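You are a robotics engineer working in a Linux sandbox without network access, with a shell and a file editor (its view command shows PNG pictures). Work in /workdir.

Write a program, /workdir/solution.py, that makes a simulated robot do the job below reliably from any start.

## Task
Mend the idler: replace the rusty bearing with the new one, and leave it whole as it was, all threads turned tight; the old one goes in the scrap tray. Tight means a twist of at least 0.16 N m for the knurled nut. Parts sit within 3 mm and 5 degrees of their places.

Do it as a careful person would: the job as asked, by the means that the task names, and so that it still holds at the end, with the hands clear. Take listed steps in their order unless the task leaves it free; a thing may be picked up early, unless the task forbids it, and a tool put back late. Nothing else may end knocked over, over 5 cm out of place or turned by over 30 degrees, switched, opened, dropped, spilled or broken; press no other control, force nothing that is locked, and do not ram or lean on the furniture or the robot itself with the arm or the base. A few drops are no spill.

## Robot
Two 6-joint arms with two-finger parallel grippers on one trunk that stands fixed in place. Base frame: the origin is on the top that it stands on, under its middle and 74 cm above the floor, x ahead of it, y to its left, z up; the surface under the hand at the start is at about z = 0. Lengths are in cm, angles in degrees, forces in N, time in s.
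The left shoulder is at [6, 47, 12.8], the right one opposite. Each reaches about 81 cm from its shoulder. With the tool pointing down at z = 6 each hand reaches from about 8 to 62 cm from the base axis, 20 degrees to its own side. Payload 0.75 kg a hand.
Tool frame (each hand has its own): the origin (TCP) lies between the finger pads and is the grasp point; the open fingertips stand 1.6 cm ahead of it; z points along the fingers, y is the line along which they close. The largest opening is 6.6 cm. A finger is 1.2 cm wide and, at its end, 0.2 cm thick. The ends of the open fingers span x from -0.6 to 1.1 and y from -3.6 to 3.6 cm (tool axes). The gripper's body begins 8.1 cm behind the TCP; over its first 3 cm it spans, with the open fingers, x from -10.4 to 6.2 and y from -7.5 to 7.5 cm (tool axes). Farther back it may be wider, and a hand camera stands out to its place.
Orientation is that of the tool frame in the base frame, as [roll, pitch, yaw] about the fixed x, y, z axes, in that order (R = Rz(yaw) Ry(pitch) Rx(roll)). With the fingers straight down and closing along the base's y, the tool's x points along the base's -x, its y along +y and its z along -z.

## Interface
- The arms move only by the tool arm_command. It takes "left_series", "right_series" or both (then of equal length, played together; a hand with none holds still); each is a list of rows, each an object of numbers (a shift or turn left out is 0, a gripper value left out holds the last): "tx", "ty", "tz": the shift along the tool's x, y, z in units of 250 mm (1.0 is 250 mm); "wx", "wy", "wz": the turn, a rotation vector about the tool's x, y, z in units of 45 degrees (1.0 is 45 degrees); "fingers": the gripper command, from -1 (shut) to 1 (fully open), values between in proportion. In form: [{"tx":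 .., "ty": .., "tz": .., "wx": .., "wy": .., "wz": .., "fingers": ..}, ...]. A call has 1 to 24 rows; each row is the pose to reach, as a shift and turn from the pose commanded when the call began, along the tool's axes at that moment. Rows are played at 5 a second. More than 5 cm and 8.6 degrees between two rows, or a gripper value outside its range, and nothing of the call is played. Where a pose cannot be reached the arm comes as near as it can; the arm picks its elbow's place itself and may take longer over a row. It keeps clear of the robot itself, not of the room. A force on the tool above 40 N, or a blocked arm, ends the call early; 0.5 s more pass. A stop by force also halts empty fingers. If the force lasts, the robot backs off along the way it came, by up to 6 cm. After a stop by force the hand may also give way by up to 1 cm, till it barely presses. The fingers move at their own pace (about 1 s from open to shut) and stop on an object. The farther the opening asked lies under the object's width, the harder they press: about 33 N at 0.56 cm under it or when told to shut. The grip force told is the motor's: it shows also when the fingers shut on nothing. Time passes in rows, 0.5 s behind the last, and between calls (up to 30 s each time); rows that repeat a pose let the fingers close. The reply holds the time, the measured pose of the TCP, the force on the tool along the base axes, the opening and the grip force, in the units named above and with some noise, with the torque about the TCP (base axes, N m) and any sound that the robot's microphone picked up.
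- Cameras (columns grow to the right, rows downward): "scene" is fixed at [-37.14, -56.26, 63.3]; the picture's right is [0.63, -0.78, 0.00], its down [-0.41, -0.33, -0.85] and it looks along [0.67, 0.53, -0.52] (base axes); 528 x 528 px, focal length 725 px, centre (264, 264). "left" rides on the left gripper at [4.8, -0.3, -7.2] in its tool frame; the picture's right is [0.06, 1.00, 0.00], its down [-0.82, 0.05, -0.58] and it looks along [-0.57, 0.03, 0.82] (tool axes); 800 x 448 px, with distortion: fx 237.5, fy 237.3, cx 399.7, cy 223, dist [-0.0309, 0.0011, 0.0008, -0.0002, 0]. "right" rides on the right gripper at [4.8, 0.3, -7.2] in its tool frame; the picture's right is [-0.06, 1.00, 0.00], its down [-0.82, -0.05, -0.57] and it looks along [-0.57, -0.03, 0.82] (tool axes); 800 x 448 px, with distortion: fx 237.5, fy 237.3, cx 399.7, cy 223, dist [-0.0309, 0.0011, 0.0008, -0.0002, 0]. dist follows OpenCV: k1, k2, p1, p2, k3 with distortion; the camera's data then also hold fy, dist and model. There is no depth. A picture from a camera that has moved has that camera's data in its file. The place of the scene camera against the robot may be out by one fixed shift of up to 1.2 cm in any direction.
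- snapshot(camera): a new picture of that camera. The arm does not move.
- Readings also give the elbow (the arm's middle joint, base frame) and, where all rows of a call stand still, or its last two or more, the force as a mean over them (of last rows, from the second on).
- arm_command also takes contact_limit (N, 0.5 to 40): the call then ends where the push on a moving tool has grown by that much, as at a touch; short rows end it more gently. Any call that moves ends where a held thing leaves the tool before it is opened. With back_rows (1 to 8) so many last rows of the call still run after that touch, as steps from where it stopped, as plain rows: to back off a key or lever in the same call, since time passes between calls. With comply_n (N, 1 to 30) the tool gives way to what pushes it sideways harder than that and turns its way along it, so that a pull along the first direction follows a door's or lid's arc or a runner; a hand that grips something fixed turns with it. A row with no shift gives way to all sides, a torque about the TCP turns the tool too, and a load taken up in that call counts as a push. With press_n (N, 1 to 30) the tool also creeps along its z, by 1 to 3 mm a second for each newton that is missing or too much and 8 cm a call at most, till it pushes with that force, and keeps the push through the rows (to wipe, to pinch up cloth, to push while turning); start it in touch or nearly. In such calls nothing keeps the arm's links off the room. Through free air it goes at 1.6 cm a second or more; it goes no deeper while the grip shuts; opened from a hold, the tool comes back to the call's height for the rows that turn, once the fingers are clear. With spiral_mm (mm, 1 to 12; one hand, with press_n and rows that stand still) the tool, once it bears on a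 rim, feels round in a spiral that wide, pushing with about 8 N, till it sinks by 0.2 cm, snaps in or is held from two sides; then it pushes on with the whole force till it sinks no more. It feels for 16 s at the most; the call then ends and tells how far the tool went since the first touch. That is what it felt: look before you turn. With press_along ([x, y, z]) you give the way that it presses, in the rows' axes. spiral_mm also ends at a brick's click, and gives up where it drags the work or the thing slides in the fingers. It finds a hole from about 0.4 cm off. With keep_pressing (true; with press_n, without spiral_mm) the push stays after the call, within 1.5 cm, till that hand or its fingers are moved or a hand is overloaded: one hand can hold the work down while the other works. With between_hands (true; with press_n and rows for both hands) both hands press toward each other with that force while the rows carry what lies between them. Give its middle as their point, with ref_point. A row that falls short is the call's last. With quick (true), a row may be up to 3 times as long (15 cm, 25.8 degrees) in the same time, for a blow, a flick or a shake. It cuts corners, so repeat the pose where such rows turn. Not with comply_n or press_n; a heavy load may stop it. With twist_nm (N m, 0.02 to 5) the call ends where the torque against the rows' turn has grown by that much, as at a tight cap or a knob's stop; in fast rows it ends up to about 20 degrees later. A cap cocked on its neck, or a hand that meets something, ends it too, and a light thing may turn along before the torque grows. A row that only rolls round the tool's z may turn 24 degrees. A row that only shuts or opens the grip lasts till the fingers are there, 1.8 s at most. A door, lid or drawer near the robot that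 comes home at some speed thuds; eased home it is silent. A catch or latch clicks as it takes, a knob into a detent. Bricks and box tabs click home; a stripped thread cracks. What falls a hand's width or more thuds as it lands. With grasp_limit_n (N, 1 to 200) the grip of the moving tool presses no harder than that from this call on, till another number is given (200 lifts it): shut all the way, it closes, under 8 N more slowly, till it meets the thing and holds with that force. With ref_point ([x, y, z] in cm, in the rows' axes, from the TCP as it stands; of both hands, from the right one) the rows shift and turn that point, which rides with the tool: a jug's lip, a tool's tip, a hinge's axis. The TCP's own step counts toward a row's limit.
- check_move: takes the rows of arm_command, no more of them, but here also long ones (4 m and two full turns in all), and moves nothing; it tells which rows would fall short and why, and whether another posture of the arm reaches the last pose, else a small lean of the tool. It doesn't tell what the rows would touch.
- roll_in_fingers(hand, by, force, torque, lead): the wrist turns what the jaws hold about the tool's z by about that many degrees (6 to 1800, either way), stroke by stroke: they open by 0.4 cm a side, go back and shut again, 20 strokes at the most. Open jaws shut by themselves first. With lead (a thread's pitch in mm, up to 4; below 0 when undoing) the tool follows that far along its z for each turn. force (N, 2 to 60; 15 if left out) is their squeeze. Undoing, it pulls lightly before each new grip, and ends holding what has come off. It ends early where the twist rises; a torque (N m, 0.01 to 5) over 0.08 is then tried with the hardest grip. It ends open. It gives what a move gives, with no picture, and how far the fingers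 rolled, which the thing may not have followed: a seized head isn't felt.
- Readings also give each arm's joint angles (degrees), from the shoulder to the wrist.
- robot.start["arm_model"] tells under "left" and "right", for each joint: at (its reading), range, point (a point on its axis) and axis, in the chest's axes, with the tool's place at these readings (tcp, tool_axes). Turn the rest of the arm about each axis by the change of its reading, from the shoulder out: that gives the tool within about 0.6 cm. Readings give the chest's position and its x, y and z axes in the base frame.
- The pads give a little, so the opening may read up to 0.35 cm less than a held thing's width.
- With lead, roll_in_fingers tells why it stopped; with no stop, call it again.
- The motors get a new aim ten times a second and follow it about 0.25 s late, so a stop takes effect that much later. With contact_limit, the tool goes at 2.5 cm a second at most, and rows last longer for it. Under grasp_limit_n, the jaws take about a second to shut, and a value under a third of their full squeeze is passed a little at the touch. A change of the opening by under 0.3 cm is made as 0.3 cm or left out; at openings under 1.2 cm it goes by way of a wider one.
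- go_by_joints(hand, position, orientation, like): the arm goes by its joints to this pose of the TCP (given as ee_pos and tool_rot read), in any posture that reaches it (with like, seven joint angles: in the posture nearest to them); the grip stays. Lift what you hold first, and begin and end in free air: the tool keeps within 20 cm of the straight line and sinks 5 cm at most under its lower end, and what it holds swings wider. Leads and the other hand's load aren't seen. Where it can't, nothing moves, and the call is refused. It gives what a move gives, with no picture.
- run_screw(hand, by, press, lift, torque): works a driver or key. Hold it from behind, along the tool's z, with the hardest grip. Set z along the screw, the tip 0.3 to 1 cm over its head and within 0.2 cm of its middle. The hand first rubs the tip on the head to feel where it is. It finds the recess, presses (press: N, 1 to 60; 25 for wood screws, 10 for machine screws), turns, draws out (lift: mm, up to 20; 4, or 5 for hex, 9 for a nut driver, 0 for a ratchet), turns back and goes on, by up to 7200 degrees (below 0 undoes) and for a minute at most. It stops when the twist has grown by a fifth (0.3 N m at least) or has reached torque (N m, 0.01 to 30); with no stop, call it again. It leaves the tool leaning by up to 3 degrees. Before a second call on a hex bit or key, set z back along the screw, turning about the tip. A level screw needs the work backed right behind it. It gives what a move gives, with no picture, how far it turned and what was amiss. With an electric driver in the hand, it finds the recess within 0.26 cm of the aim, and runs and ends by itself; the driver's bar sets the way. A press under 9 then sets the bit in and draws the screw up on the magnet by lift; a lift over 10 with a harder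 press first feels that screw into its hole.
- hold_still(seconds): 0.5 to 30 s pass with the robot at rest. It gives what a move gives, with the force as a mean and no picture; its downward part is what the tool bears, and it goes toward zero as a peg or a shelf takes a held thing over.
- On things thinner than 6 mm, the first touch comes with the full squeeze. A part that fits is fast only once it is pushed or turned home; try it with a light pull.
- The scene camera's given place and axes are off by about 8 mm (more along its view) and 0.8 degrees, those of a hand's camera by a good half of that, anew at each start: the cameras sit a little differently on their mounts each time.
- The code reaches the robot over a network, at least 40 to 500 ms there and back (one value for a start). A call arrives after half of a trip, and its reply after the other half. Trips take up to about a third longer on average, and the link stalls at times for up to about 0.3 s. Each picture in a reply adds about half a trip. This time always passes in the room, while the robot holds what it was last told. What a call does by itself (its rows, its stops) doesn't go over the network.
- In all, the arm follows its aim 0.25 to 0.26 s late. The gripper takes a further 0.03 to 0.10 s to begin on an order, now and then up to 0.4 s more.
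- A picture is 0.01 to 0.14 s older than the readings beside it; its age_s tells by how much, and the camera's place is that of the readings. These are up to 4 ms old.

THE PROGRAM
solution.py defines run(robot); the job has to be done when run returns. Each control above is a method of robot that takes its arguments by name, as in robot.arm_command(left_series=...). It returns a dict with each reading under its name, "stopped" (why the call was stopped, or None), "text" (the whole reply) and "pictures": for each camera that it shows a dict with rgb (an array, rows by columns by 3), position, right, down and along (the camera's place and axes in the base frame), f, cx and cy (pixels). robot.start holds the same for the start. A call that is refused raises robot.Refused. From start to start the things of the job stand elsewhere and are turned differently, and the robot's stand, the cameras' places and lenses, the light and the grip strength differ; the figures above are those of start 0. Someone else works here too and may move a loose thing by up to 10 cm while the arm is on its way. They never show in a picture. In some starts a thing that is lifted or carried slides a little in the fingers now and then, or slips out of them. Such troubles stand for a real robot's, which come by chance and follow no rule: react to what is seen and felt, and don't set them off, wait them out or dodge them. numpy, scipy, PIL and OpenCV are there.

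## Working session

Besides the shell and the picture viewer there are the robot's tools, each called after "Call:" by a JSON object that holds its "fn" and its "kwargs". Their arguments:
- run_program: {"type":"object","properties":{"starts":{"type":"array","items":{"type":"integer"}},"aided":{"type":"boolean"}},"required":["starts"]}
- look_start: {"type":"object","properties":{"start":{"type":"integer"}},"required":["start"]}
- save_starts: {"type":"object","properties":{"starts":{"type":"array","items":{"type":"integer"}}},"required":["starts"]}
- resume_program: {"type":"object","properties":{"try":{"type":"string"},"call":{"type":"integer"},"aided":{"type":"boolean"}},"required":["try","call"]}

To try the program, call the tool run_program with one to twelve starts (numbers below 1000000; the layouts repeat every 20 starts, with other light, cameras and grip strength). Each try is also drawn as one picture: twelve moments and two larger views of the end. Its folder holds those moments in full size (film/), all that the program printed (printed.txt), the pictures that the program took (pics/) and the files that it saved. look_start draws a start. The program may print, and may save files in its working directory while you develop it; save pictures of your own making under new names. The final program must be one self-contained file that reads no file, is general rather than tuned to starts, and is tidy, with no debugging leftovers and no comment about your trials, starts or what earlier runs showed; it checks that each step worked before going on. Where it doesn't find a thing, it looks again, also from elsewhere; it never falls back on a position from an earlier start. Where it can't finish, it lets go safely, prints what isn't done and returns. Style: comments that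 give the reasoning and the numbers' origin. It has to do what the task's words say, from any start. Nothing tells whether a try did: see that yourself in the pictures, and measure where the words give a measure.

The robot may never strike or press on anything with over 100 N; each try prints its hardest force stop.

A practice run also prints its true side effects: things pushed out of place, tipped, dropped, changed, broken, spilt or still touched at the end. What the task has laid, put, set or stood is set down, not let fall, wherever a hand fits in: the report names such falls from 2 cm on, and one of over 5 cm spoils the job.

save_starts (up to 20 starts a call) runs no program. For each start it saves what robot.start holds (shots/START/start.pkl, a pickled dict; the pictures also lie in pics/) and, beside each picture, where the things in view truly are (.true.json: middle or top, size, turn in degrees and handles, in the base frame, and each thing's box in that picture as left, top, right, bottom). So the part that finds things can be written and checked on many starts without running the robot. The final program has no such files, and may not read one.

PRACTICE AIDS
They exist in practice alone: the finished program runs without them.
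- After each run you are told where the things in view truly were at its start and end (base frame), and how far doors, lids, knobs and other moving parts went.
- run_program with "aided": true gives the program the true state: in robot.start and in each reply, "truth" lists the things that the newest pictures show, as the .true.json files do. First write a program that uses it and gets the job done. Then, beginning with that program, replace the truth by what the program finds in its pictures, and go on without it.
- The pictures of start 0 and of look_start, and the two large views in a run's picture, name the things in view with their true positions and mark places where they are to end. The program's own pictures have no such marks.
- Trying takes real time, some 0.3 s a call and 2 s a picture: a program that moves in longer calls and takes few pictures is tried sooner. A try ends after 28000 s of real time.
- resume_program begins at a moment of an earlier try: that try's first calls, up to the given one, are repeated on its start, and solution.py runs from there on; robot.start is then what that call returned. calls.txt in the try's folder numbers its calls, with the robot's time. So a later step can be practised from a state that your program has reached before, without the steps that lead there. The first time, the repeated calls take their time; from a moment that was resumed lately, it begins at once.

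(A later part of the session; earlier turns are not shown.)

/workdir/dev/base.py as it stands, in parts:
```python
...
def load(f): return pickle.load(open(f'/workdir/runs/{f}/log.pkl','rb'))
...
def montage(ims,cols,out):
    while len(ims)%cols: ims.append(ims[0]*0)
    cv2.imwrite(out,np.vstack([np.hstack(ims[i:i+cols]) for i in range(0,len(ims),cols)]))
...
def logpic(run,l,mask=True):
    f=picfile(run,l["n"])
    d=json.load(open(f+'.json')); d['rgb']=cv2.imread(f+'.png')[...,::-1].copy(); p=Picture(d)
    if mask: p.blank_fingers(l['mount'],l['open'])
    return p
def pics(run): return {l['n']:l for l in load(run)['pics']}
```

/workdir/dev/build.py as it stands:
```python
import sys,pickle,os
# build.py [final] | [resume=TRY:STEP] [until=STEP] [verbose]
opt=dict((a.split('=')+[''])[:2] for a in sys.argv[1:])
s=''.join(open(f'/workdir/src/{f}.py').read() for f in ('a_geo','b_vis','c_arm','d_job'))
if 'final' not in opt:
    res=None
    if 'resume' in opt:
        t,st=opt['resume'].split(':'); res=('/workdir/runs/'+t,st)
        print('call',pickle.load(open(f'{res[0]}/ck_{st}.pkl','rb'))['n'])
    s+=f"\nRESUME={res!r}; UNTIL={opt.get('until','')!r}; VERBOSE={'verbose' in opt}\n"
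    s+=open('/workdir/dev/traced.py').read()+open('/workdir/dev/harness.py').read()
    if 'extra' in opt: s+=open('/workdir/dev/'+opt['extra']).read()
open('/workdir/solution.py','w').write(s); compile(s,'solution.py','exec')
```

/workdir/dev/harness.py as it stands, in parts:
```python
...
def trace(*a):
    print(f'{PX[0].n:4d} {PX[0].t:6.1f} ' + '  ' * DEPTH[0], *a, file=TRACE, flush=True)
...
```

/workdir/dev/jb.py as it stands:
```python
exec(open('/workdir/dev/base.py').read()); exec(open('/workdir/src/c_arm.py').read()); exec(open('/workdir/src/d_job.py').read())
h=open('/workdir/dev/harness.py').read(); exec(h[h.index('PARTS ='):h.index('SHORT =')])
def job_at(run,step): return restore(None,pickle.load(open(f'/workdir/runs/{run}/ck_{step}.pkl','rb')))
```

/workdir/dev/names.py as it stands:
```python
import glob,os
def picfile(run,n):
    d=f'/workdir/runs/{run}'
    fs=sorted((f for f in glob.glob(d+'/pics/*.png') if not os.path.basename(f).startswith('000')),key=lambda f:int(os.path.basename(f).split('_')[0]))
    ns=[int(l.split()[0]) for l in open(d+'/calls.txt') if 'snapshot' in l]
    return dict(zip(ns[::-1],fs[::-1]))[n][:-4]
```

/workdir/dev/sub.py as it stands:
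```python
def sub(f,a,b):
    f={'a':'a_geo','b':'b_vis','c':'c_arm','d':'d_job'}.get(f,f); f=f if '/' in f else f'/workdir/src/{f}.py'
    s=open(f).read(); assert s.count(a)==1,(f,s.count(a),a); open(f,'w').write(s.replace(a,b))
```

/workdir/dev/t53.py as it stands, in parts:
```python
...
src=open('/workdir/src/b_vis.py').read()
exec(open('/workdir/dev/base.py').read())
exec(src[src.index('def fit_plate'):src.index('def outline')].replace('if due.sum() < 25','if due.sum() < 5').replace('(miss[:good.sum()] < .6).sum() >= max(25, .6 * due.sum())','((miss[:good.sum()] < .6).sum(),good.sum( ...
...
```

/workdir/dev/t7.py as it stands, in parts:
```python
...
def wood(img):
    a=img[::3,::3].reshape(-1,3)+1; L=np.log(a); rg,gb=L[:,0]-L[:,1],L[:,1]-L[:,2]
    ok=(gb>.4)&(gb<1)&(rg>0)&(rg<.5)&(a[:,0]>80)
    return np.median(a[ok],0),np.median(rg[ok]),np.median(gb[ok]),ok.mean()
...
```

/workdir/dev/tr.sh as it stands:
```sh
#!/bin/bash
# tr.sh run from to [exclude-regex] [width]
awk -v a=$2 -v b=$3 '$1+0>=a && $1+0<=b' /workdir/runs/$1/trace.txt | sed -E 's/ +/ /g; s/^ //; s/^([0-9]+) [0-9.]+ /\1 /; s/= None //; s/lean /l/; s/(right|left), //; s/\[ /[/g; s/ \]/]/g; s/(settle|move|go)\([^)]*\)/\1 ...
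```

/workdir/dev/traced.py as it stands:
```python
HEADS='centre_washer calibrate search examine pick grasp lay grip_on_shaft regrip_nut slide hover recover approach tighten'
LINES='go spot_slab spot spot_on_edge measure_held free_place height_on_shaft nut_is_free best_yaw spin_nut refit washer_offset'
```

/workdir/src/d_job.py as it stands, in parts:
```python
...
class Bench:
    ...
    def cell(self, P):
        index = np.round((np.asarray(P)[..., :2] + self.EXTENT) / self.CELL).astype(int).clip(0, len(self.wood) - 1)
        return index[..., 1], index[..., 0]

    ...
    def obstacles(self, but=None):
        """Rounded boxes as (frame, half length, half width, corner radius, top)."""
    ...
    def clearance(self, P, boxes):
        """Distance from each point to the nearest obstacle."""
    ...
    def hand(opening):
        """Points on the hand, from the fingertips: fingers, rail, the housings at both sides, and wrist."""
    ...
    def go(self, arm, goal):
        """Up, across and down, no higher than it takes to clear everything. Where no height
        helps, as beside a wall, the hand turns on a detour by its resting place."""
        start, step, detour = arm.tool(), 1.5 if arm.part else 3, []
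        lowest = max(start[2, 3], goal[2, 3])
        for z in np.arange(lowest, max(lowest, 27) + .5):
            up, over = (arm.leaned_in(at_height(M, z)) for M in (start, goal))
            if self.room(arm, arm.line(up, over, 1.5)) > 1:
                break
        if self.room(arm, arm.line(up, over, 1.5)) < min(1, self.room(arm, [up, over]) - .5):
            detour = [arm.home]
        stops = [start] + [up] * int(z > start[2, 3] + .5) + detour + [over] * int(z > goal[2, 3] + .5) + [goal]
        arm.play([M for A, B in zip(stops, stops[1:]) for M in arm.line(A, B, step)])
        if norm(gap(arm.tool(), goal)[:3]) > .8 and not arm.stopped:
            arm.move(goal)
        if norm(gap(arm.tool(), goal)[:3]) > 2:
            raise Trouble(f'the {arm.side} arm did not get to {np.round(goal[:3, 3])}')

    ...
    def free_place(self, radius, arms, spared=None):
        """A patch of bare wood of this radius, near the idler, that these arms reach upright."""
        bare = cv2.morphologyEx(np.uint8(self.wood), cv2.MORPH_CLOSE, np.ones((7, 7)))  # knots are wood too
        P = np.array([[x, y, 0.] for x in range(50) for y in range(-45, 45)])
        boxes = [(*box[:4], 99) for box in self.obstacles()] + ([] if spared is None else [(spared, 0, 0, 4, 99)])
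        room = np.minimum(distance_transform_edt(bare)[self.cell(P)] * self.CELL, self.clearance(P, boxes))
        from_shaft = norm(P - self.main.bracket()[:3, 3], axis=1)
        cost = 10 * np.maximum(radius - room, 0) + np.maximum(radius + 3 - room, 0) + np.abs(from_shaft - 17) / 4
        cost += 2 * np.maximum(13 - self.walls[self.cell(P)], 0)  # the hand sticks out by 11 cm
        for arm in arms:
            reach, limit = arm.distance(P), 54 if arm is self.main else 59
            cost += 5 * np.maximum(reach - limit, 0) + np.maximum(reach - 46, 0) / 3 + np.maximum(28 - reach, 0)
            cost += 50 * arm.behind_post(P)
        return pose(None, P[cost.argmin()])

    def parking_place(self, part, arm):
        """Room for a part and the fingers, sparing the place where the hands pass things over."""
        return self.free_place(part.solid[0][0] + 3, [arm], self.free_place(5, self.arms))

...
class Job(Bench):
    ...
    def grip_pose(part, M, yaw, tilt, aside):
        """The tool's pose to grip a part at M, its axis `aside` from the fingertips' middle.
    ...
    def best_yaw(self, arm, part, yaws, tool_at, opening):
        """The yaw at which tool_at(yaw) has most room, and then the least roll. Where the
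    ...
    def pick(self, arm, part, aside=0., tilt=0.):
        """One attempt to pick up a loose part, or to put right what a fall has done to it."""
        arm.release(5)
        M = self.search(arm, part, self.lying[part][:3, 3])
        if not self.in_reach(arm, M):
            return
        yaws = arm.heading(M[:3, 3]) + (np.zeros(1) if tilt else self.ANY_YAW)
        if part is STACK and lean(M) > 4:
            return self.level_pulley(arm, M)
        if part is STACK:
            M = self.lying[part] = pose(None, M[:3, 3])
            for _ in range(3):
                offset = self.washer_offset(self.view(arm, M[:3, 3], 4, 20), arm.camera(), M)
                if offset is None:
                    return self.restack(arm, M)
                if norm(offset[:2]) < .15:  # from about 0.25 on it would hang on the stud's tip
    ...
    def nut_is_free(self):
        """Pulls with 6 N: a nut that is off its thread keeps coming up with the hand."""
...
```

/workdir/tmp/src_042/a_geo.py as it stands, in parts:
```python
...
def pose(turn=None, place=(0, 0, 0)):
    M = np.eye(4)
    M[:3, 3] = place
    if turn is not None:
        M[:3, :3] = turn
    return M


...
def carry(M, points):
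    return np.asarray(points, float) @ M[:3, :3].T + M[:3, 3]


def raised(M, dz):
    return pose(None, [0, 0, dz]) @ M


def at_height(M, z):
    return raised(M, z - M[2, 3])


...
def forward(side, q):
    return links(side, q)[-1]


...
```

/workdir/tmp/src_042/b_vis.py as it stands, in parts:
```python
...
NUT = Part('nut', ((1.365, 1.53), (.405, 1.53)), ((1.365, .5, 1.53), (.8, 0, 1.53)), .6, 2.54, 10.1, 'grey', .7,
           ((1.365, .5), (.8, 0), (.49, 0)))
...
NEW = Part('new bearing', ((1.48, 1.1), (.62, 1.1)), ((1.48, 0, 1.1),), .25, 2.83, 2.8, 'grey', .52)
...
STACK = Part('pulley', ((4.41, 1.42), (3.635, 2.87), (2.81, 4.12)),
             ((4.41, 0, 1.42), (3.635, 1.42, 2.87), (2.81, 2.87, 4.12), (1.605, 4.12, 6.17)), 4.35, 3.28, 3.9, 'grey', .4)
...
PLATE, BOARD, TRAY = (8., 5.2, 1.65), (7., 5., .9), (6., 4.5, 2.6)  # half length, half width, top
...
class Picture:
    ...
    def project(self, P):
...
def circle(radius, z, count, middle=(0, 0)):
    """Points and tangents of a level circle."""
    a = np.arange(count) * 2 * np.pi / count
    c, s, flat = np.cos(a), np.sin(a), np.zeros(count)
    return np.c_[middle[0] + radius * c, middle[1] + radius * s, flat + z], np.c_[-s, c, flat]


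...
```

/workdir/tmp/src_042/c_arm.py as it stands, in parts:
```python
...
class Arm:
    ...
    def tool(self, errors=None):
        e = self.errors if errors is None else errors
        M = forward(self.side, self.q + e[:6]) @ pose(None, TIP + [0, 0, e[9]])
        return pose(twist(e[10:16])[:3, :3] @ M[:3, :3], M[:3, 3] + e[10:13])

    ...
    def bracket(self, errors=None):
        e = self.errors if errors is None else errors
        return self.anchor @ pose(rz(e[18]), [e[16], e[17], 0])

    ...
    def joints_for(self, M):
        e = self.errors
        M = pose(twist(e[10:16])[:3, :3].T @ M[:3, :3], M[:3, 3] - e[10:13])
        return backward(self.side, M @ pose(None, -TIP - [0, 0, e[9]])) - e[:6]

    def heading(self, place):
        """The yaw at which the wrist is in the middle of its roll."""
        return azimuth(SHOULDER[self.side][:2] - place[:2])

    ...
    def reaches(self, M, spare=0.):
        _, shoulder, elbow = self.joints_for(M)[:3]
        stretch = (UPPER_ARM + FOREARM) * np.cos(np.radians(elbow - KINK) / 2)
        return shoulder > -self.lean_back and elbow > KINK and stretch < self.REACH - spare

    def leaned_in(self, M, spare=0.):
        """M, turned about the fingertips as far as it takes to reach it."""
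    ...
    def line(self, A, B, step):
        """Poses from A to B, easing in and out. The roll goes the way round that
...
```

```bash
cd /workdir && python3 - <<'E'
exec(open('dev/jb.py').read())
J=job_at('043_start162','nuton'); a=J.main
im=np.zeros(J.wood.shape+(3,),np.uint8)
im[J.wood]=(60,140,200); im[J.leaflet<0]=(255,255,255); im[(J.walls<0)&~J.wood&(J.leaflet>=0)]=(80,0,0); im[J.paper&(J.leaflet>=0)&~J.wood]=(150,150,150)
for p in ([0,0],[-3.75,-9.78],J.main.bracket()[:2,3]):
    r,c=J.cell(np.array(p,float)); cv2.circle(im,(int(c),int(r)),3,(0,0,255),-1)
cv2.imwrite('tmp/a.png',cv2.resize(im[::-1],None,fx=3,fy=3,interpolation=0))
print(J.leaflet[J.cell([-3.75,-9.78])],J.walls[J.cell([-3.75,-9.78])])
E
```

```text
40.5 21.04886114323222
```

View /workdir/tmp/a.png

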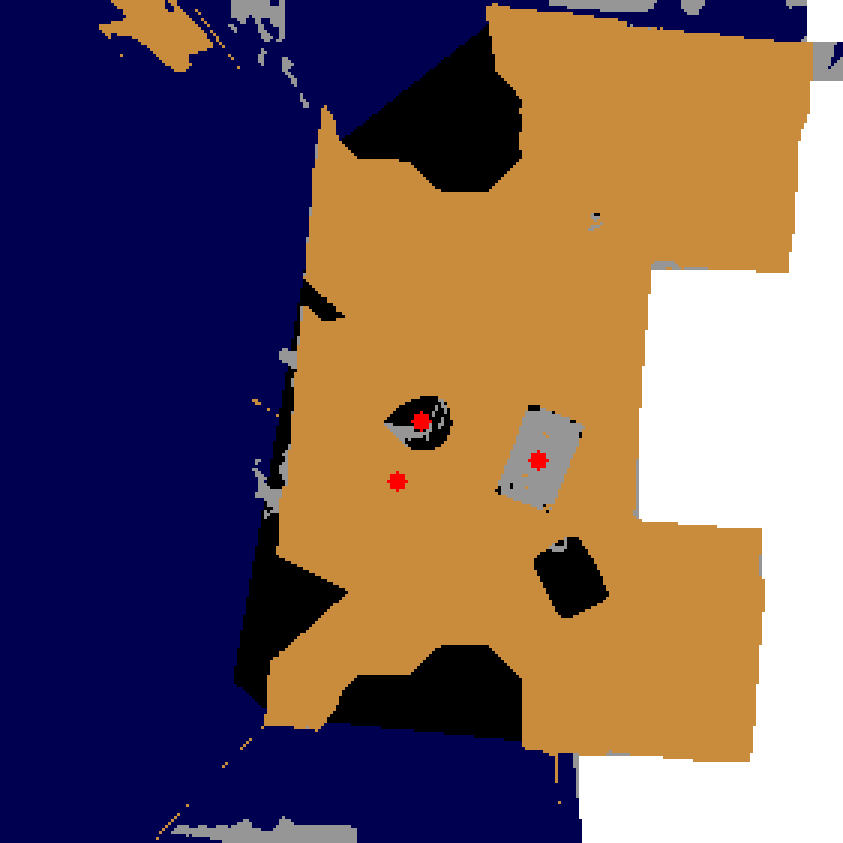

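```bash
cd /workdir && python3 - <<'E'
exec(open('/workdir/dev/sub.py').read())
sub('d','''        for z in np.arange(lowest, max(lowest, 27) + .5):
            up, over = (arm.leaned_in(at_height(M, z)) for M in (start, goal))
            if self.room(arm, arm.line(up, over, 1.5)) > 1:
                break
        if self.room(arm, arm.line(up, over, 1.5)) < min(1, self.room(arm, [up, over]) - .5):
            detour = [arm.home]
''','''        for z in np.arange(lowest, max(lowest, 27) + .5):
            up, over = (arm.leaned_in(at_height(M, z)) for M in (start, goal))
            routes.append((self.room(arm, arm.line(up, over, 1.5)), z, up, over))
            if routes[-1][0] > 1:
                break
        room, z, up, over = max(routes, key=lambda route: route[0])
        if room < min(1, self.room(arm, [up, over]) - .5):
            detour = [arm.home]
''')
E
python3 - <<'E'
exec(open('/workdir/dev/jb.py').read())
J=job_at('043_start162','nuton'); a=J.main
M=pose(None,[-3.75,-9.78,0]); J.lying[NUT]=M
P=J.hand(4.14); boxes=J.obstacles(NUT)
for tilt in (-25,25):
  for yaw in a.heading(M[:3,3])+J.ANY_YAW:
    G=J.grip_pose(NUT,M,yaw,tilt,.33)
    print(tilt,round(yaw), np.array([J.clearance(carry(raised(G,h),P),boxes).min() for h in (0,2.5,5,8,12,20)]),a.joints_for(G),a.reaches(G,2))
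  print(J.best_yaw(a,NUT,a.heading(M[:3,3])+J.ANY_YAW,lambda y:J.grip_pose(NUT,M,y,tilt,.33),4.14))
E
cd /workdir; grep -c "DETOUR\|HIGHWAY" runs/04[0-3]*/trace.txt runs/03[5-9]*/trace.txt | grep -v ":0"
```

```text
-25 -225 [-0.3   0.07  0.09  1.02  1.51  3.26] [ 95.88   7.95 128.14  35.88  28.41 114.37] True
-25 -210 [-2.08 -0.77 -0.77  0.71  1.36  3.11] [ 92.96  10.52 124.28  38.25  36.78  96.5 ] True
-25 -195 [-2.43 -1.2  -0.98  0.11  1.13  2.29] [ 91.23  13.65 119.4   36.87  45.25  83.03] True
-25 -180 [-3.7  -2.41 -1.64 -1.11 -0.61  1.05] [ 90.64  17.08 113.88  33.85  53.4   71.73] True
-25 -165 [-4.93 -2.47 -2.41 -1.63 -1.22 -0.5 ] [ 91.02  20.56 108.08  30.09  61.03  61.49] True
-25 -150 [-4.14 -2.86 -3.42 -2.65 -2.08 -0.99] [ 92.19  23.92 102.36  25.95  67.98  51.69] True
-25 -135 [-4.05 -3.74 -2.29 -1.81 -2.84 -1.99] [93.98 26.97 97.03 21.55 74.1  41.94] True
-25 -120 [-4.7  -4.7  -2.75 -2.16 -1.52 -2.39] [96.22 29.57 92.43 16.94 79.2  32.03] True
-25 -105 [-4.97 -4.79 -2.9  -3.28 -3.15 -1.51] [98.79 31.56 88.86 12.12 83.05 21.86] True
-25 -90 [-4.56 -3.92 -2.82 -2.73 -2.67 -2.92] [101.56  32.82  86.59   7.11  85.46  11.42] True
-25 -75 [-3.66 -3.3  -3.03 -2.22 -3.07 -2.75] [104.43  33.25  85.81   2.    86.28   0.83] True
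-25 -60 [-4.97 -2.6  -2.41 -2.22 -3.29 -2.63] [107.31  32.82  86.59  -3.11  85.46  -9.77] True
-25 -45 [-3.7  -2.47 -2.45 -3.25 -2.83 -2.56] [110.08  31.56  88.86  -8.11  83.05 -20.2 ] True
-25 -30 [-2.51 -1.35 -1.79 -2.07 -1.79 -3.08] [112.65  29.57  92.43 -12.93  79.2  -30.38] True
-25 -15 [-2.43 -1.07 -1.21 -1.13 -1.51 -1.68] [114.89  26.97  97.03 -17.54  74.1  -40.29] True
-25 0 [-0.76 -0.17 -0.38 -0.87 -1.21 -0.97] [116.68  23.92 102.35 -21.94  67.98 -50.03] True
-25 15 [ 1.01  1.01  1.01  0.76  0.02 -0.72] [117.85  20.56 108.08 -26.08  61.03 -59.84] True
-25 30 [0.95 0.95 1.93 2.28 1.9  0.63] [118.23  17.07 113.88 -29.84  53.4  -70.08] True
-25 45 [1.2  1.2  1.93 2.76 2.79 2.52] [117.63  13.65 119.4  -32.86  45.25 -81.38] True
-25 60 [1.77 1.77 1.93 2.96 2.83 3.12] [115.9   10.52 124.28 -34.24  36.78 -94.85] True
-25 75 [1.83 1.83 1.93 3.48 3.23 3.23] [ 112.98    7.95  128.14  -31.87   28.41 -112.72] True
59.67913704035128
25 -225 [-3.7  -2.47 -1.93 -2.61 -2.88 -2.48] [110.06  31.21  88.78  -8.11  83.47 159.71] True
25 -210 [-2.43 -1.2  -1.64 -2.2  -2.34 -3.18] [112.62  29.21  92.34 -12.92  79.62 149.49] True
25 -195 [-2.02 -0.93 -1.25 -1.39 -1.17 -2.08] [114.86  26.61  96.93 -17.51  74.53 139.53] True
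25 -180 [-0.16  0.07  0.1  -0.49 -1.06 -0.9 ] [116.64  23.54 102.24 -21.87  68.42 129.73] True
25 -165 [ 0.72  1.61  1.61  1.37  0.56 -0.49] [117.81  20.18 107.95 -25.95  61.47 119.85] True
25 -150 [0.39 2.13 2.47 2.86 2.54 1.18] [118.19  16.68 113.72 -29.63  53.85 109.52] True
25 -135 [0.52 0.94 1.17 1.55 2.2  3.16] [117.59  13.23 119.22 -32.53  45.72  98.11] True
25 -120 [0.53 0.42 0.42 0.58 1.02 2.41] [115.86  10.09 124.08 -33.74  37.27  84.49] True
25 -105 [0.86 0.85 0.61 0.45 0.5  1.38] [112.95   7.5  127.93 -31.18  28.95  66.47] True
25 -90 [0.61 0.89 0.92 0.88 0.93 1.09] [109.     5.79 130.41 -20.48  21.93  39.72] True
25 -75 [0.38 0.45 0.5  0.72 0.97 1.53] [104.43   5.18 131.28   2.01  18.89   0.82] True
25 -60 [0.6  0.69 0.49 0.4  0.53 1.52] [ 99.86   5.79 130.41  24.5   21.94 -38.07] True
25 -45 [0.32 0.32 0.6  1.03 0.78 1.07] [ 95.92   7.5  127.93  35.19  28.95 -64.82] True
25 -30 [-1.6  -0.5  -0.5   0.87  1.5   1.49] [ 93.01  10.09 124.08  37.76  37.27 -82.84] True
25 -15 [-2.43 -1.2  -1.03  0.26  1.39  2.59] [ 91.28  13.24 119.22  36.54  45.72 -96.46] True
25 0 [-3.6  -1.89 -1.52 -0.84 -0.16  1.63] [  90.68   16.68  113.72   33.64   53.85 -107.87] True
25 15 [-4.58 -2.71 -2.71 -1.33 -1.35 -0.16] [  91.06   20.18  107.95   29.96   61.47 -118.2 ] True
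25 30 [-4.69 -3.24 -2.84 -2.25 -2.31 -0.98] [  92.22   23.55  102.24   25.88   68.42 -128.07] True
25 45 [-3.99 -3.99 -3.14 -2.18 -2.92 -2.08] [  94.     26.61   96.93   21.52   74.53 -137.87] True
25 60 [-4.44 -4.44 -3.14 -2.49 -2.18 -2.8 ] [  96.24   29.21   92.34   16.93   79.62 -147.83] True
25 75 [-4.5  -4.5  -3.14 -2.67 -2.67 -2.01] [  98.8    31.21   88.78   12.11   83.47 -158.05] True
-60.32086295964872
runs/043_start162/trace.txt:5
```

```bash
cd /workdir && python3 - <<'E'
exec(open('/workdir/dev/sub.py').read())
sub('d','''        start, step, detour = arm.tool(), 1.5 if arm.part else 3, []
''','''        start, step, routes = arm.tool(), 1.5 if arm.part else 3, []
''')
sub('d','''        if room < min(1, self.room(arm, [up, over]) - .5):
            detour = [arm.home]
''','''        detour = [arm.home] * int(room < min(1, self.room(arm, [up, over]) - .5))
''')
sub('d','''        yaws = arm.heading(M[:3, 3]) + (np.zeros(1) if tilt else self.ANY_YAW)
''','''        if self.clearance(raised(M, 12)[None, :3, 3], []) < 8:  # by the post, a wall or the leaflet: lean away
            tilt = -25
        yaws = arm.heading(M[:3, 3]) + (np.zeros(1) if tilt > 0 else self.ANY_YAW)
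''')
sub('d','''        cost += 2 * np.maximum(13 - self.walls[self.cell(P)], 0)  # the hand sticks out by 11 cm
''','''        cost += 2 * np.maximum(13 - self.walls[self.cell(P)], 0)  # the hand sticks out by 11 cm
        cost += np.maximum(20 - norm(P, axis=1), 0) / 2  # and the robot won't take it close to the post
''')
E
cat > dev/t54.py <<'E'
exec(open('/workdir/dev/jb.py').read())
import re
seen=set()
for d in sorted(glob.glob('/workdir/runs/04[1-3]_*')):
    r=d.split('/')[-1]; lay=int(r.split('start')[1])%20
    if lay in seen: continue
    seen.add(lay)
    J=job_at(r,'nutoff'); a=J.main
    K=job_at(r,'scrap')
    h=J.free_place(5,J.arms)[:2,3]
    n=J.parking_place(NUT,a); J.lying[NUT]=n
    s=J.parking_place(STACK,a)
    cl=lambda M:round(J.clearance(raised(M,12)[None,:3,3],[])[0],1)
    print(lay,a.side,a.bracket()[:2,3],'hand',h,'nut',n[:2,3],cl(n),K.lying[NUT][:2,3].round(),'stack',s[:2,3],cl(s),K.lying[STACK][:2,3].round(),'new',J.lying[NEW][:2,3].round(),cl(J.lying[NEW]))
E
python3 dev/t54.py | sort -n
```

```text
0 right [23.2  -7.66] hand [18.  5.] nut [ 10. -18.] 17.9 [  7. -13.] stack [ 32. -18.] 12.0 [ 13. -20.] new [33. 20.] 12.9
1 left [20.68  4.91] hand [37.  3.] nut [26. 21.] 28.0 [21. 22.] stack [11. 19.] 19.3 [ 7. 15.] new [40. 29.] 18.4
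2 right [19.54 -6.35] hand [12.  6.] nut [  8. -19.] 17.8 [  7. -18.] stack [ 42. -28.] 14.3 [ 42. -28.] new [28. 33.] 17.3
3 left [22.13  8.23] hand [16. -6.] nut [ 9. 19.] 18.3 [25. 25.] stack [32. 22.] 18.1 [35. 18.] new [32. 46.] 25.8
4 left [21.42  4.53] hand [34.  1.] nut [33. 17.] 20.0 [36. 13.] stack [ 9. 18.] 17.4 [23. 23.] new [38. 40.] 21.1
5 left [42.03  4.49] hand [25.  4.] nut [38. 21.] 20.0 [32. 18.] stack [26. 19.] 28.7 [20. 18.] new [40. 35.] 24.5
6 left [23.62  1.4 ] hand [12. 11.] nut [27. 18.] 17.5 [27. 18.] stack [18. 22.] 26.0 [17. 21.] new [35. 38.] 24.0
7 left [ 5.87 20.43] hand [20.  3.] nut [22. 15.] 20.0 [21. 13.] stack [22. 24.] 20.0 [21. 23.] new [26. 32.] 18.3
8 left [24.36 17.87] hand [20.  1.] nut [ 7. 19.] 17.4 [ 8. 12.] stack [32.  5.] 13.5 [31.  2.] new [33. 41.] 14.9
9 left [27.13 16.98] hand [20.  1.] nut [10. 18.] 17.9 [10. 17.] stack [43. 44.] 14.5 [43. 44.] new [26. 35.] 18.2
10 left [27.71  3.32] hand [14.  2.] nut [31. 20.] 17.5 [21. 19.] stack [15. 17.] 20.3 [33. 21.] new [25. 38.] 23.4
11 left [23.7   6.35] hand [13. -6.] nut [35. 19.] 14.5 [37. 17.] stack [ 8. 19.] 17.0 [ 7. 16.] new [36. 38.] 13.8
12 left [29.03  8.25] hand [19. -5.] nut [15. 18.] 21.0 [15. 18.] stack [ 3. 19.] 16.1 [ 3. 17.] new [29. 29.] 17.2
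13 left [14.17  0.38] hand [27.  6.] nut [21. 16.] 24.2 [10. 17.] stack [ 9. 18.] 17.4 [22. 20.] new [37. 40.] 15.3
14 left [12.34 18.07] hand [20.  2.] nut [30. 21.] 10.5 [30. 21.] stack [40. 28.] 13.3 [40. 27.] new [26. 28.] 18.1
15 left [14.18  2.87] hand [25.  5.] nut [22. 18.] 14.5 [ 9. 19.] stack [ 2. 19.] 15.8 [24. 18.] new [21. 29.] 17.1
16 right [15.17 -5.21] hand [32.  0.] nut [ 31. -12.] 12.5 [  5. -19.] stack [  3. -19.] 16.1 [ 31. -12.] new [25. 35.] 22.9
17 left [16.14  8.4 ] hand [26. -3.] nut [33. 11.] 15.0 [33. 10.] stack [ 3. 19.] 15.4 [ 2. 18.] new [29. 28.] 19.2
18 right [24.51 -0.66] hand [13.  6.] nut [ 17. -16.] 21.1 [ 17. -16.] stack [  5. -19.] 16.6 [  5. -16.] new [25. 44.] 22.3
19 left [33.24 11.48] hand [20.  1.] nut [18. 19.] 23.8 [19. 21.] stack [26. 23.] 24.0 [ 9. 14.] new [34. 40.] 19.1
```

```bash
cd /workdir && python3 dev/build.py resume=043_start162:nuton
```

```text
call 387
```

Call:
{"fn": "resume_program", "kwargs": {"try": "043_start162", "call": 387, "aided": true}}

```text
start 162: the program ran to its end; ended at 896 s after 147 calls; force stops 0; side effects: none; picture: runs/044_start162/film.png
truly, at the start (base frame, cm): idler bracket middle [19.1, -6.1, 5.5], turned -112.0 degrees; new bearing middle [27.9, 32.7, 1.5], turned 116.0 degrees; step pulley middle [19.1, -6.1, 6.4], turned -112.0 degrees; flanged bush middle [19.1, -6.1, 8.4], turned -112.0 degrees; end washer middle [19.1, -6.1, 9.9], turned -112.0 degrees; knurled nut middle [19.1, -6.1, 10.9], turned -112.0 degrees; scrap top [23.8, -25.4, 0.4], turned -63.0 degrees; spares board middle [27.3, 38.4, 0.8], turned -67.0 degrees; scrap tray middle [23.8, -25.4, 1.3], turned -63.0 degrees
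truly, at the end (base frame, cm): idler bracket middle [19.1, -6.1, 5.5], turned -112.0 degrees; new bearing middle [19.1, -6.1, 3.4], turned 147.0 degrees; step pulley middle [19.1, -6.1, 6.4], turned -113.0 degrees; flanged bush middle [19.1, -6.1, 8.4], turned -113.0 degrees; end washer middle [19.1, -6.1, 9.9], turned -117.0 degrees; knurled nut middle [19.1, -6.1, 10.9], turned -91.0 degrees; rusty bearing middle [24.1, -25.3, 1.0], turned -147.0 degrees; scrap top [23.8, -25.4, 0.4], turned -63.0 degrees; spares board middle [27.3, 38.4, 0.8], turned -67.0 degrees; scrap tray middle [23.8, -25.4, 1.3], turned -63.0 degrees; pulley leaflet middle [45.4, 4.1, 13.3], turned -94.0 degrees
nuton@387 rest@532 DONE 534 895.5 right wall 508 cpu 4
```

```bash
cd /workdir && dev/tr.sh 044_start162 396 450 'sighted|refit' 170 | head -70
```

```text
397 go tip [-15.15 -8.09 15.53] l0.4 q5 0 open 5.00 Mz 0.01 
398 spot() = [-3.33 -9.93 0.44]/4.3 
398 < search = [-3.33 -9.93 0.44]/4.3 tip [-15.15 -8.09 15.53] l0.4 q5 0 open 5.00 Mz 0.01 
400 go tip [-25.64 -8.2 7.32] l26.8 q5 86 open 5.00 Mz -0.17 
403 go tip [-18.35 -6.23 7.13] l26.7 q5 -84 open 5.00 Mz 0.14 
404 < examine = [-3.75 -9.77 -0.1]/0.0 tip [-18.35 -6.23 7.13] l26.7 q5 -84 open 5.00 Mz 0.14 
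406 go tip [-23.27 -3.08 5.56] l25.1 q5 -102 open 4.10 Mz -0.20 
408 move tip [-23.02 -3.08 3.11] l24.9 q5 -99 open 4.10 Mz -0.18 
408 settle tip [-23.02 -3.08 3.11] l24.9 q5 -99 open 4.10 Mz -0.18 
410 move tip [-23.02 -3.04 0.73] l25.1 q5 -94 open 4.10 Mz -0.18 
416 settle tip [-23.05 -3.14 0.56] l24.5 q5 -96 open 4.10 Mz -0.11 
418 move tip [-23.08 -2.99 0.8] l25.1 q5 -95 open 4.10 Mz 0.10 
420 settle tip [-23.07 -3.05 0.75] l24.7 q5 -95 open 4.10 Mz 0.18 
422 grip(nut, [-3.56 -9.81 0.05]/0.0, 200) = True tip [-23.08 -3.09 0.71] l24.9 q5 -94 open 2.50 Mz 0.06 part [-23.25 -3.36 0.05]/0.2 
423 move tip [-23.05 -3.09 2.52] l24.8 q5 -97 open 2.50 Mz 0.17 part [-23.22 -3.36 1.86]/0.5 
424 TRUE knurled nut [-4.1, -9.6, 2.6] 1 -89.0
424 measure_held(right) = True tip [-23.05 -3.09 2.52] l24.8 q5 -97 open 2.50 Mz 0.17 part [-23.22 -3.37 1.88]/0.4 held [-0.57 0. 0.45]/24.8
424 < grasp = True tip [-23.05 -3.09 2.52] l24.8 q5 -97 open 2.50 Mz 0.17 part [-23.22 -3.37 1.88]/0.4 
424 < pick tip [-23.05 -3.09 2.52] l24.8 q5 -97 open 2.50 Mz 0.17 part [-23.22 -3.37 1.88]/0.4 
425 measure_held(right) = True tip [-23.05 -3.09 2.52] l24.8 q5 -97 open 2.50 Mz 0.17 part [-23.22 -3.37 1.88]/0.4 held [-0.57 0. 0.45]/24.8
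425 free_place(5, [2]) = [12. 6. 0.]/0.0 
425 free_place(4.37, [1], [12. 6. 0.]/0.0) = [8. -19. 0.]/0.0 
427 go tip [-11.63 -12.7 3.11] l0.4 q5 1 open 2.48 Mz 0.08 part [-11.59 -12.13 2.66]/24.5 
428 TRUE knurled nut [7.6, -18.5, 3.2] 23 123.0
428 measure_held(right) = True tip [-11.63 -12.7 3.11] l0.4 q5 1 open 2.48 Mz 0.08 part [-11.59 -12.11 2.48]/24.8 held [-0.59 0. 0.63]/25.1
429 move tip [-11.54 -12.52 1.88] l0.1 q5 0 open 2.48 Mz 0.02 part [-11.5 -11.93 1.25]/25.1 
437 lower([8. -19. -0.53]/0.0) = True tip [-11.59 -12.32 0.91] l0.8 q5 1 open 2.48 Mz 0.00 part [-11.55 -11.72 0.29]/25.9 
440 move tip [-11.69 -12.12 4.43] l1.1 q5 1 open 3.58 Mz 0.00 
441 TRUE knurled nut [7.7, -17.7, 0.8] 0 121.0
441 < lay tip [-11.69 -12.12 4.43] l1.1 q5 1 open 3.58 Mz 0.00 
443 go tip [-11.29 -13.59 15.2] l0.2 q5 -0 open 4.97 Mz 0.01 
444 spot() = [8.22 -18.05 -0.05]/1.1 
444 < search = [8.22 -18.05 -0.05]/1.1 tip [-11.29 -13.59 15.2] l0.2 q5 -0 open 4.97 Mz 0.01 
445 go tip [-12.36 -12.59 5.38] l10.4 q5 59 open 4.97 Mz -0.07 
448 go tip [-10.35 -12.53 5.24] l10.2 q5 -58 open 4.97 Mz -0.04 
449 < examine = [8.12 -18.05 -0.07]/0.0 tip [-10.35 -12.53 5.24] l10.2 q5 -58 open 4.97 Mz -0.04 
```

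```bash
cd /workdir && dev/tr.sh 043_start169 92 135 'NOTHING' 170 | head -90
```

```text
92 settle tip [0.17 -0.28 11.17] l0.6 q5 -166 open 4.48 Mz 0.03 
93 roll(332.17) = 331.42 tip [0.27 -0.04 11.08] l0.8 q5 165 open 4.48 Mz 0.03 
94 TRUE knurled nut [27.1, 15.8, 11.5] 0 108.0
94 sighted True shift [0.01 0.03 -0.]
94 height_on_shaft(nut, 0.05) = 10.75 tip [0.24 -0.04 11.08] l0.8 q5 165 open 4.48 Mz 0.03 
96 settle tip [0.28 -0.27 11.22] l0.2 q5 166 open 4.48 Mz 0.01 
97 grip(nut, [27.01 16.77 10.75]/0.0, 18) = True tip [0.3 -0.25 11.26] l0.1 q5 165 open 2.59 Mz -0.01 part [0.01 0.01 10.75]/0.1 
97 < regrip_nut tip [0.3 -0.25 11.26] l0.1 q5 165 open 2.59 Mz -0.01 part [0.01 0.01 10.75]/0.1 
98 roll(-332, 20) = -331.12 tip [0.16 -0.37 11.36] l0.4 q5 -166 open 2.53 Mz -0.02 part [0.04 0.01 10.84]/0.3 
98 spin_nut(-1) = True tip [0.16 -0.37 11.36] l0.4 q5 -166 open 2.53 Mz -0.02 part [0.04 0.01 10.84]/0.3 
106 nut_is_free() = False tip [0.18 -0.7 11.65] l1.2 q5 -167 open 2.50 Mz -0.04 part [0.05 -0.34 11.12]/1.1 
108 settle tip [0.25 -0.3 11.37] l0.5 q5 -167 open 4.51 Mz -0.02 
109 roll(332.84) = 332.52 tip [0.34 -0.14 11.32] l0.4 q5 166 open 4.51 Mz 0.03 
110 TRUE knurled nut [27.1, 15.4, 11.6] 2 75.0
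110 sighted True shift [-0.04 -0.01 -0.01]
110 height_on_shaft(nut, 0.05) tip [0.37 -0.18 11.31] l0.4 q5 166 open 4.51 Mz 0.03 
111 roll(-89.68) = -89.26 tip [0.34 0.39 11.31] l0.3 q5 76 open 4.51 Mz -0.04 
112 sighted True shift [0.06 0.05 -0.01]
112 height_on_shaft(nut, 0.40) tip [0.28 0.43 11.3] l0.4 q5 76 open 4.51 Mz -0.04 
113 roll(89.57) = 89.16 tip [0.26 -0.09 11.3] l0.3 q5 166 open 4.51 Mz 0.02 
114 sighted True shift [-0.05 -0.03 0.]
114 height_on_shaft(nut, 0.10) tip [0.3 -0.13 11.3] l0.3 q5 166 open 4.51 Mz 0.02 
116 settle tip [0.18 -0.27 11.41] l0.8 q5 166 open 4.51 Mz 0.00 
117 grip(nut, [26.99 16.76 10.86]/0.0, 18) = True tip [0.23 -0.27 11.45] l0.6 q5 165 open 2.59 Mz 0.05 part [-0.03 -0.03 10.86]/0.4 
117 < regrip_nut tip [0.23 -0.27 11.45] l0.6 q5 165 open 2.59 Mz 0.05 part [-0.03 -0.03 10.86]/0.4 
118 TROUBLE the nut slipped out of the left hand
118 STOPPED stopped in row 13 (left hand): the held thing left the tool; the commanded pose is now the measured one F [-6.9, -1.5, -2.9]
121 move tip [-1.26 -0.45 14.55] l1.2 q5 -68 open 4.67 Mz 0.04 
122 go tip [0.2 1.22 14.15] l0.7 q5 -2 open 4.67 Mz 0.06 
123 TRUE idler bracket [26.8, 14.8, 5.5] 0 -66.0
123 TRUE step pulley [26.8, 14.8, 6.4] 0 0
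123 TRUE flanged bush [26.8, 14.8, 8.4] 0 0
123 TRUE end washer [26.8, 14.8, 9.9] 0 0
123 TRUE knurled nut [26.8, 14.8, 11.6] 0 129.0
123 sighted False shift [0.01 0.01 0.]
123 sighted True shift [0.69 -0.81 0.01]
124 sighted True shift [0.01 -0. -0.01]
124 height_on_shaft(nut, 0.20) = 10.87 tip [0.39 2.22 14.15] l0.7 q5 -2 open 4.67 Mz 0.06 
126 < recover tip [0.39 2.22 14.15] l0.7 q5 -2 open 4.67 Mz 0.06 
128 go tip [0.16 0.02 13.66] l0.2 q5 -2 open 4.10 Mz 0.04 
129 sighted True shift [0.03 -0.03 0.02]
129 < approach = pic tip [0.17 0.06 13.68] l0.2 q5 -2 open 4.10 Mz 0.04 
130 settle tip [-0.03 -0.08 13.76] l0.2 q5 -3 open 4.10 Mz 0.01 
131 move tip [0.23 0.04 11.41] l0.3 q5 -3 open 4.10 Mz -0.04 
132 sighted True shift [0.04 -0.05 0.02]
135 settle tip [0.04 -0. 11.38] l0.4 q5 -3 open 4.10 Mz 0.00 
```

```bash
cd /workdir && dev/tr.sh 043_start169 40 116 'settle|regrip|spin_nut|move|go tip' 130 | grep -E "TRUE|sighted|grip|height" | head -70; python3 - <<'E'
exec(open('/workdir/dev/base.py').read())
L=pics('043_start169'); ims=[]
for n in (94,110,112,114):
    l=L[n]; p=logpic('043_start169',l,False); im=np.uint8(p.image[...,::-1]).copy()
    M=inv(l['cam'])@l['B']
    a,b,h=PLATE[:3]
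    C=np.array([[a,b,h],[-a,b,h],[-a,-b,h],[a,-b,h],[a,b,h]])
    P=np.vstack([np.linspace(C[i],C[i+1],25) for i in range(4)]+[circle(1.25,10.86+1.4,16)[0]])
    for u in p.project(carry(M,P)): cv2.circle(im,tuple(np.int32(u*16)),16,(0,255,255),-1,cv2.LINE_AA,4)
    cv2.putText(im,str(n),(3,14),0,.5,(0,255,255),1); ims.append(im)
montage(ims,2,'/workdir/tmp/a.png')
E
```

```text
44 TRUE knurled nut [27.1, 15.8, 10.9] 0 -44.0
44 sighted True shift [0. -0.03 -0.01]
44 height_on_shaft(nut, 0.05) = 10.07 tip [0.3 -0.34 10.59] l0.2 q5 166 open 4.48 Mz 0.01 
47 grip(nut, [27.02 16.76 10.07]/0.0, 18) = True tip [0.2 -0.21 10.79] l0.2 q5 166 open 2.50 Mz 0.09 part [-0.01 -0.01 10.07]/0.2 
51 TRUE knurled nut [27.1, 15.8, 11.0] 0 -73.0
51 sighted True shift [-0.02 0. -0.01]
51 height_on_shaft(nut, 0.05) = 10.18 tip [0.1 -0.08 10.78] l0.2 q5 166 open 4.51 Mz 0.06 
53 grip(nut, [27.01 16.77 10.18]/0.0, 18) = True tip [0.24 -0.24 10.78] l0.4 q5 165 open 2.56 Mz -0.11 part [-0.01 -0.01 10.18]/0.
57 TRUE knurled nut [27.1, 15.8, 11.1] 0 -108.0
57 sighted True shift [0.01 -0. 0.01]
57 height_on_shaft(nut, 0.05) = 10.28 tip [0.23 -0.31 10.85] l0.6 q5 166 open 4.51 Mz 0.01 
58 grip(nut, [27.01 16.77 10.28]/0.0, 18) = True tip [0.27 -0.27 10.85] l0.6 q5 166 open 2.59 Mz 0.00 part [-0.01 -0.01 10.28]/0.3
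62 TRUE knurled nut [27.1, 15.8, 11.2] 0 -144.0
62 sighted True shift [-0.01 -0.03 -0.]
62 height_on_shaft(nut, 0.05) = 10.40 tip [0.28 -0.28 10.89] l0.6 q5 165 open 4.51 Mz 0.02 
63 grip(nut, [26.97 16.77 10.4]/0.0, 18) = True tip [0.3 -0.27 10.89] l0.6 q5 166 open 2.59 Mz -0.03 part [0.01 0.01 10.4]/0.3 
67 TRUE knurled nut [27.1, 15.8, 11.3] 0 -180.0
67 sighted True shift [0.02 0.02 -0.]
67 height_on_shaft(nut, 0.05) = 10.50 tip [0.31 -0.29 10.94] l0.7 q5 166 open 4.51 Mz -0.01 
73 grip(nut, [26.99 16.76 10.5]/0.0, 18) = True tip [0.39 -0.32 11.24] l1.4 q5 165 open 2.56 Mz -0.04 part [0.02 0.02 10.5]/0.5 
79 TRUE knurled nut [27.1, 15.8, 11.4] 0 145.0
79 sighted True shift [-0.01 -0.01 0.01]
79 height_on_shaft(nut, 0.05) = 10.60 tip [0.48 -0.43 11.37] l0.9 q5 166 open 4.51 Mz 0.04 
82 grip(nut, [26.98 16.76 10.6]/0.0, 18) = True tip [0.25 -0.2 11.13] l0.3 q5 165 open 2.59 Mz -0.02 part [0.02 0.02 10.6]/0.0 
94 TRUE knurled nut [27.1, 15.8, 11.5] 0 108.0
94 sighted True shift [0.01 0.03 -0.]
94 height_on_shaft(nut, 0.05) = 10.75 tip [0.24 -0.04 11.08] l0.8 q5 165 open 4.48 Mz 0.03 
97 grip(nut, [27.01 16.77 10.75]/0.0, 18) = True tip [0.3 -0.25 11.26] l0.1 q5 165 open 2.59 Mz -0.01 part [0.01 0.01 10.75]/0.1 
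110 TRUE knurled nut [27.1, 15.4, 11.6] 2 75.0
110 sighted True shift [-0.04 -0.01 -0.01]
110 height_on_shaft(nut, 0.05) tip [0.37 -0.18 11.31] l0.4 q5 166 open 4.51 Mz 0.03 
112 sighted True shift [0.06 0.05 -0.01]
112 height_on_shaft(nut, 0.40) tip [0.28 0.43 11.3] l0.4 q5 76 open 4.51 Mz -0.04 
114 sighted True shift [-0.05 -0.03 0.]
114 height_on_shaft(nut, 0.10) tip [0.3 -0.13 11.3] l0.3 q5 166 open 4.51 Mz 0.02 
```

View /workdir/tmp/a.png

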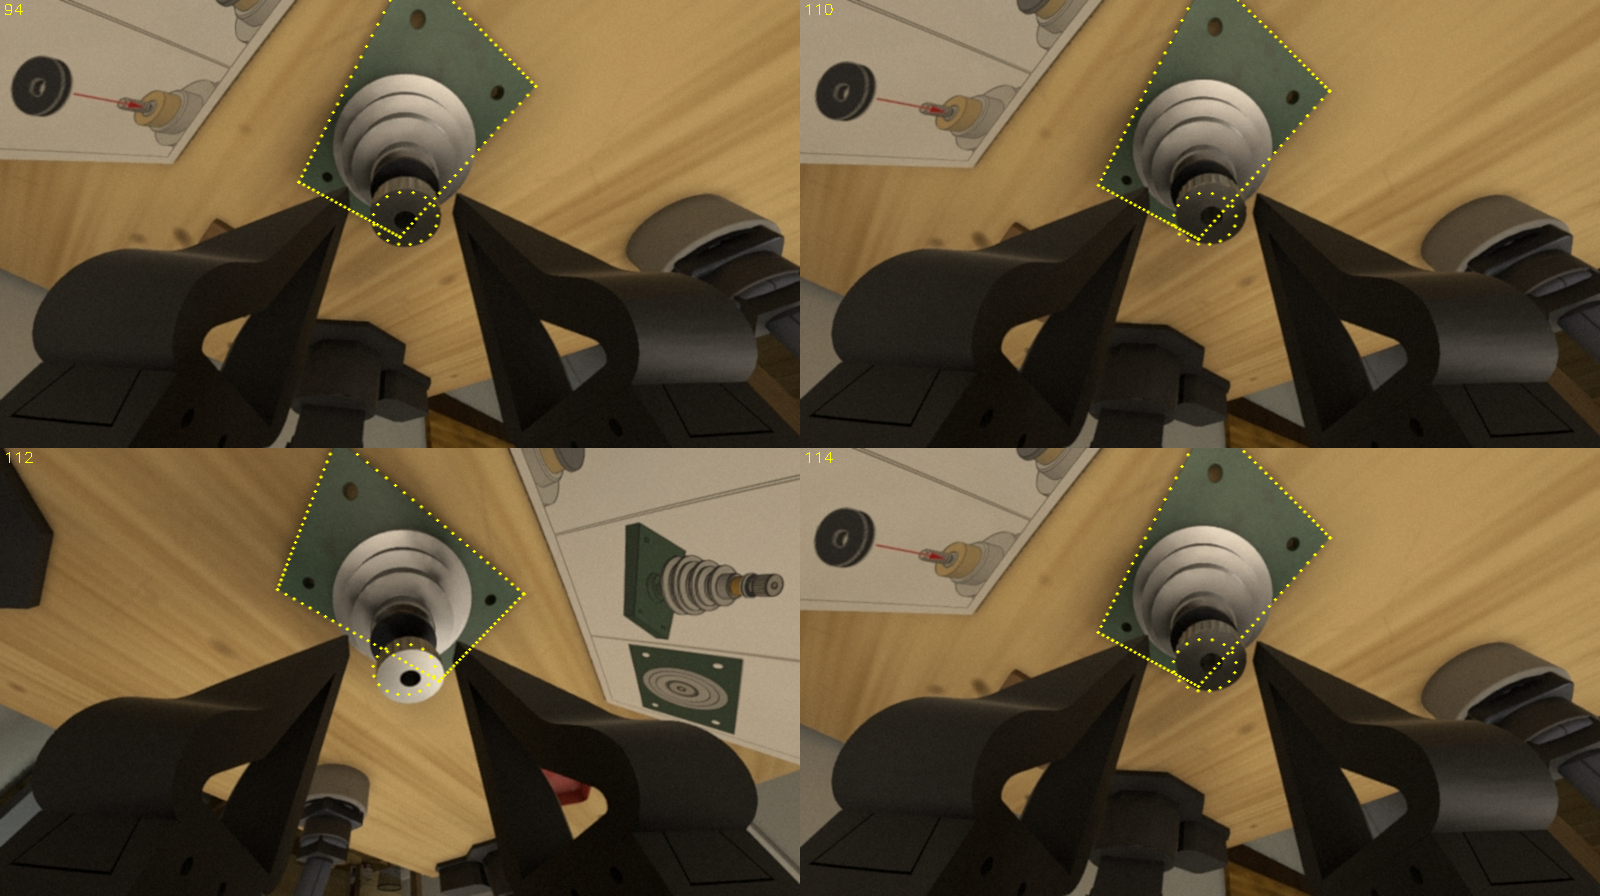

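```bash
cd /workdir && cat > dev/t55.py <<'E'
exec(open('/workdir/dev/base.py').read())
import re
rows=[]
for d in sorted(sum([glob.glob(f'/workdir/runs/{b}_*') for b in sys.argv[1:]],[])):
    r=d.split('/')[-1]
    try: C={c['n']:c for c in load(r)['calls']}
    except: continue
    prev=0; step=''
    for l in open(d+'/trace.txt'):
        m=re.match(r' *(\d+) ',l)
        if not m: continue
        n=int(m[1])
        if '=====' in l: step=l.split()[-1]
        if 'nut_is_free()' in l:
            z=[forward(C[k]['side'],C[k]['q'])[:3,3] for k in range(prev+1,n+1) if k in C]
            z=np.array(z)-z[0]
            res='True' in l.split('tip')[0]
            if not res: z=z[:-1]
            rows.append((step,res,r,n,z[1:,2],norm(z[-1,:2])))
        prev=n
for step in 'nutoff','nuton':
    for res in True,False:
        R=[x for x in rows if x[0]==step and x[1]==res]
        print(step,res,len(R))
        R.sort(key=lambda x:-len(x[4])*10-x[4][-1]*(1-2*res))
        for x in R[:14]: print('  ',x[2],x[3],x[4],round(x[5],2))
E
python3 dev/t55.py 038 039 040 041 042 043
```

```text
Traceback (most recent call last):
  File "/workdir/dev/t55.py", line 16, in <module>
    z=np.array(z)-z[0]
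                  ~^^^
IndexError: list index out of range
```

```bash
cd /workdir && sed -i 's/        prev=n$/        if "SOUND" not in l and "STOPPED" not in l: prev=n/' dev/t55.py && python3 dev/t55.py 038 039 040 041 042 043
```

```text
Traceback (most recent call last):
  File "/workdir/dev/t55.py", line 16, in <module>
    z=np.array(z)-z[0]
                  ~^^^
IndexError: list index out of range
```

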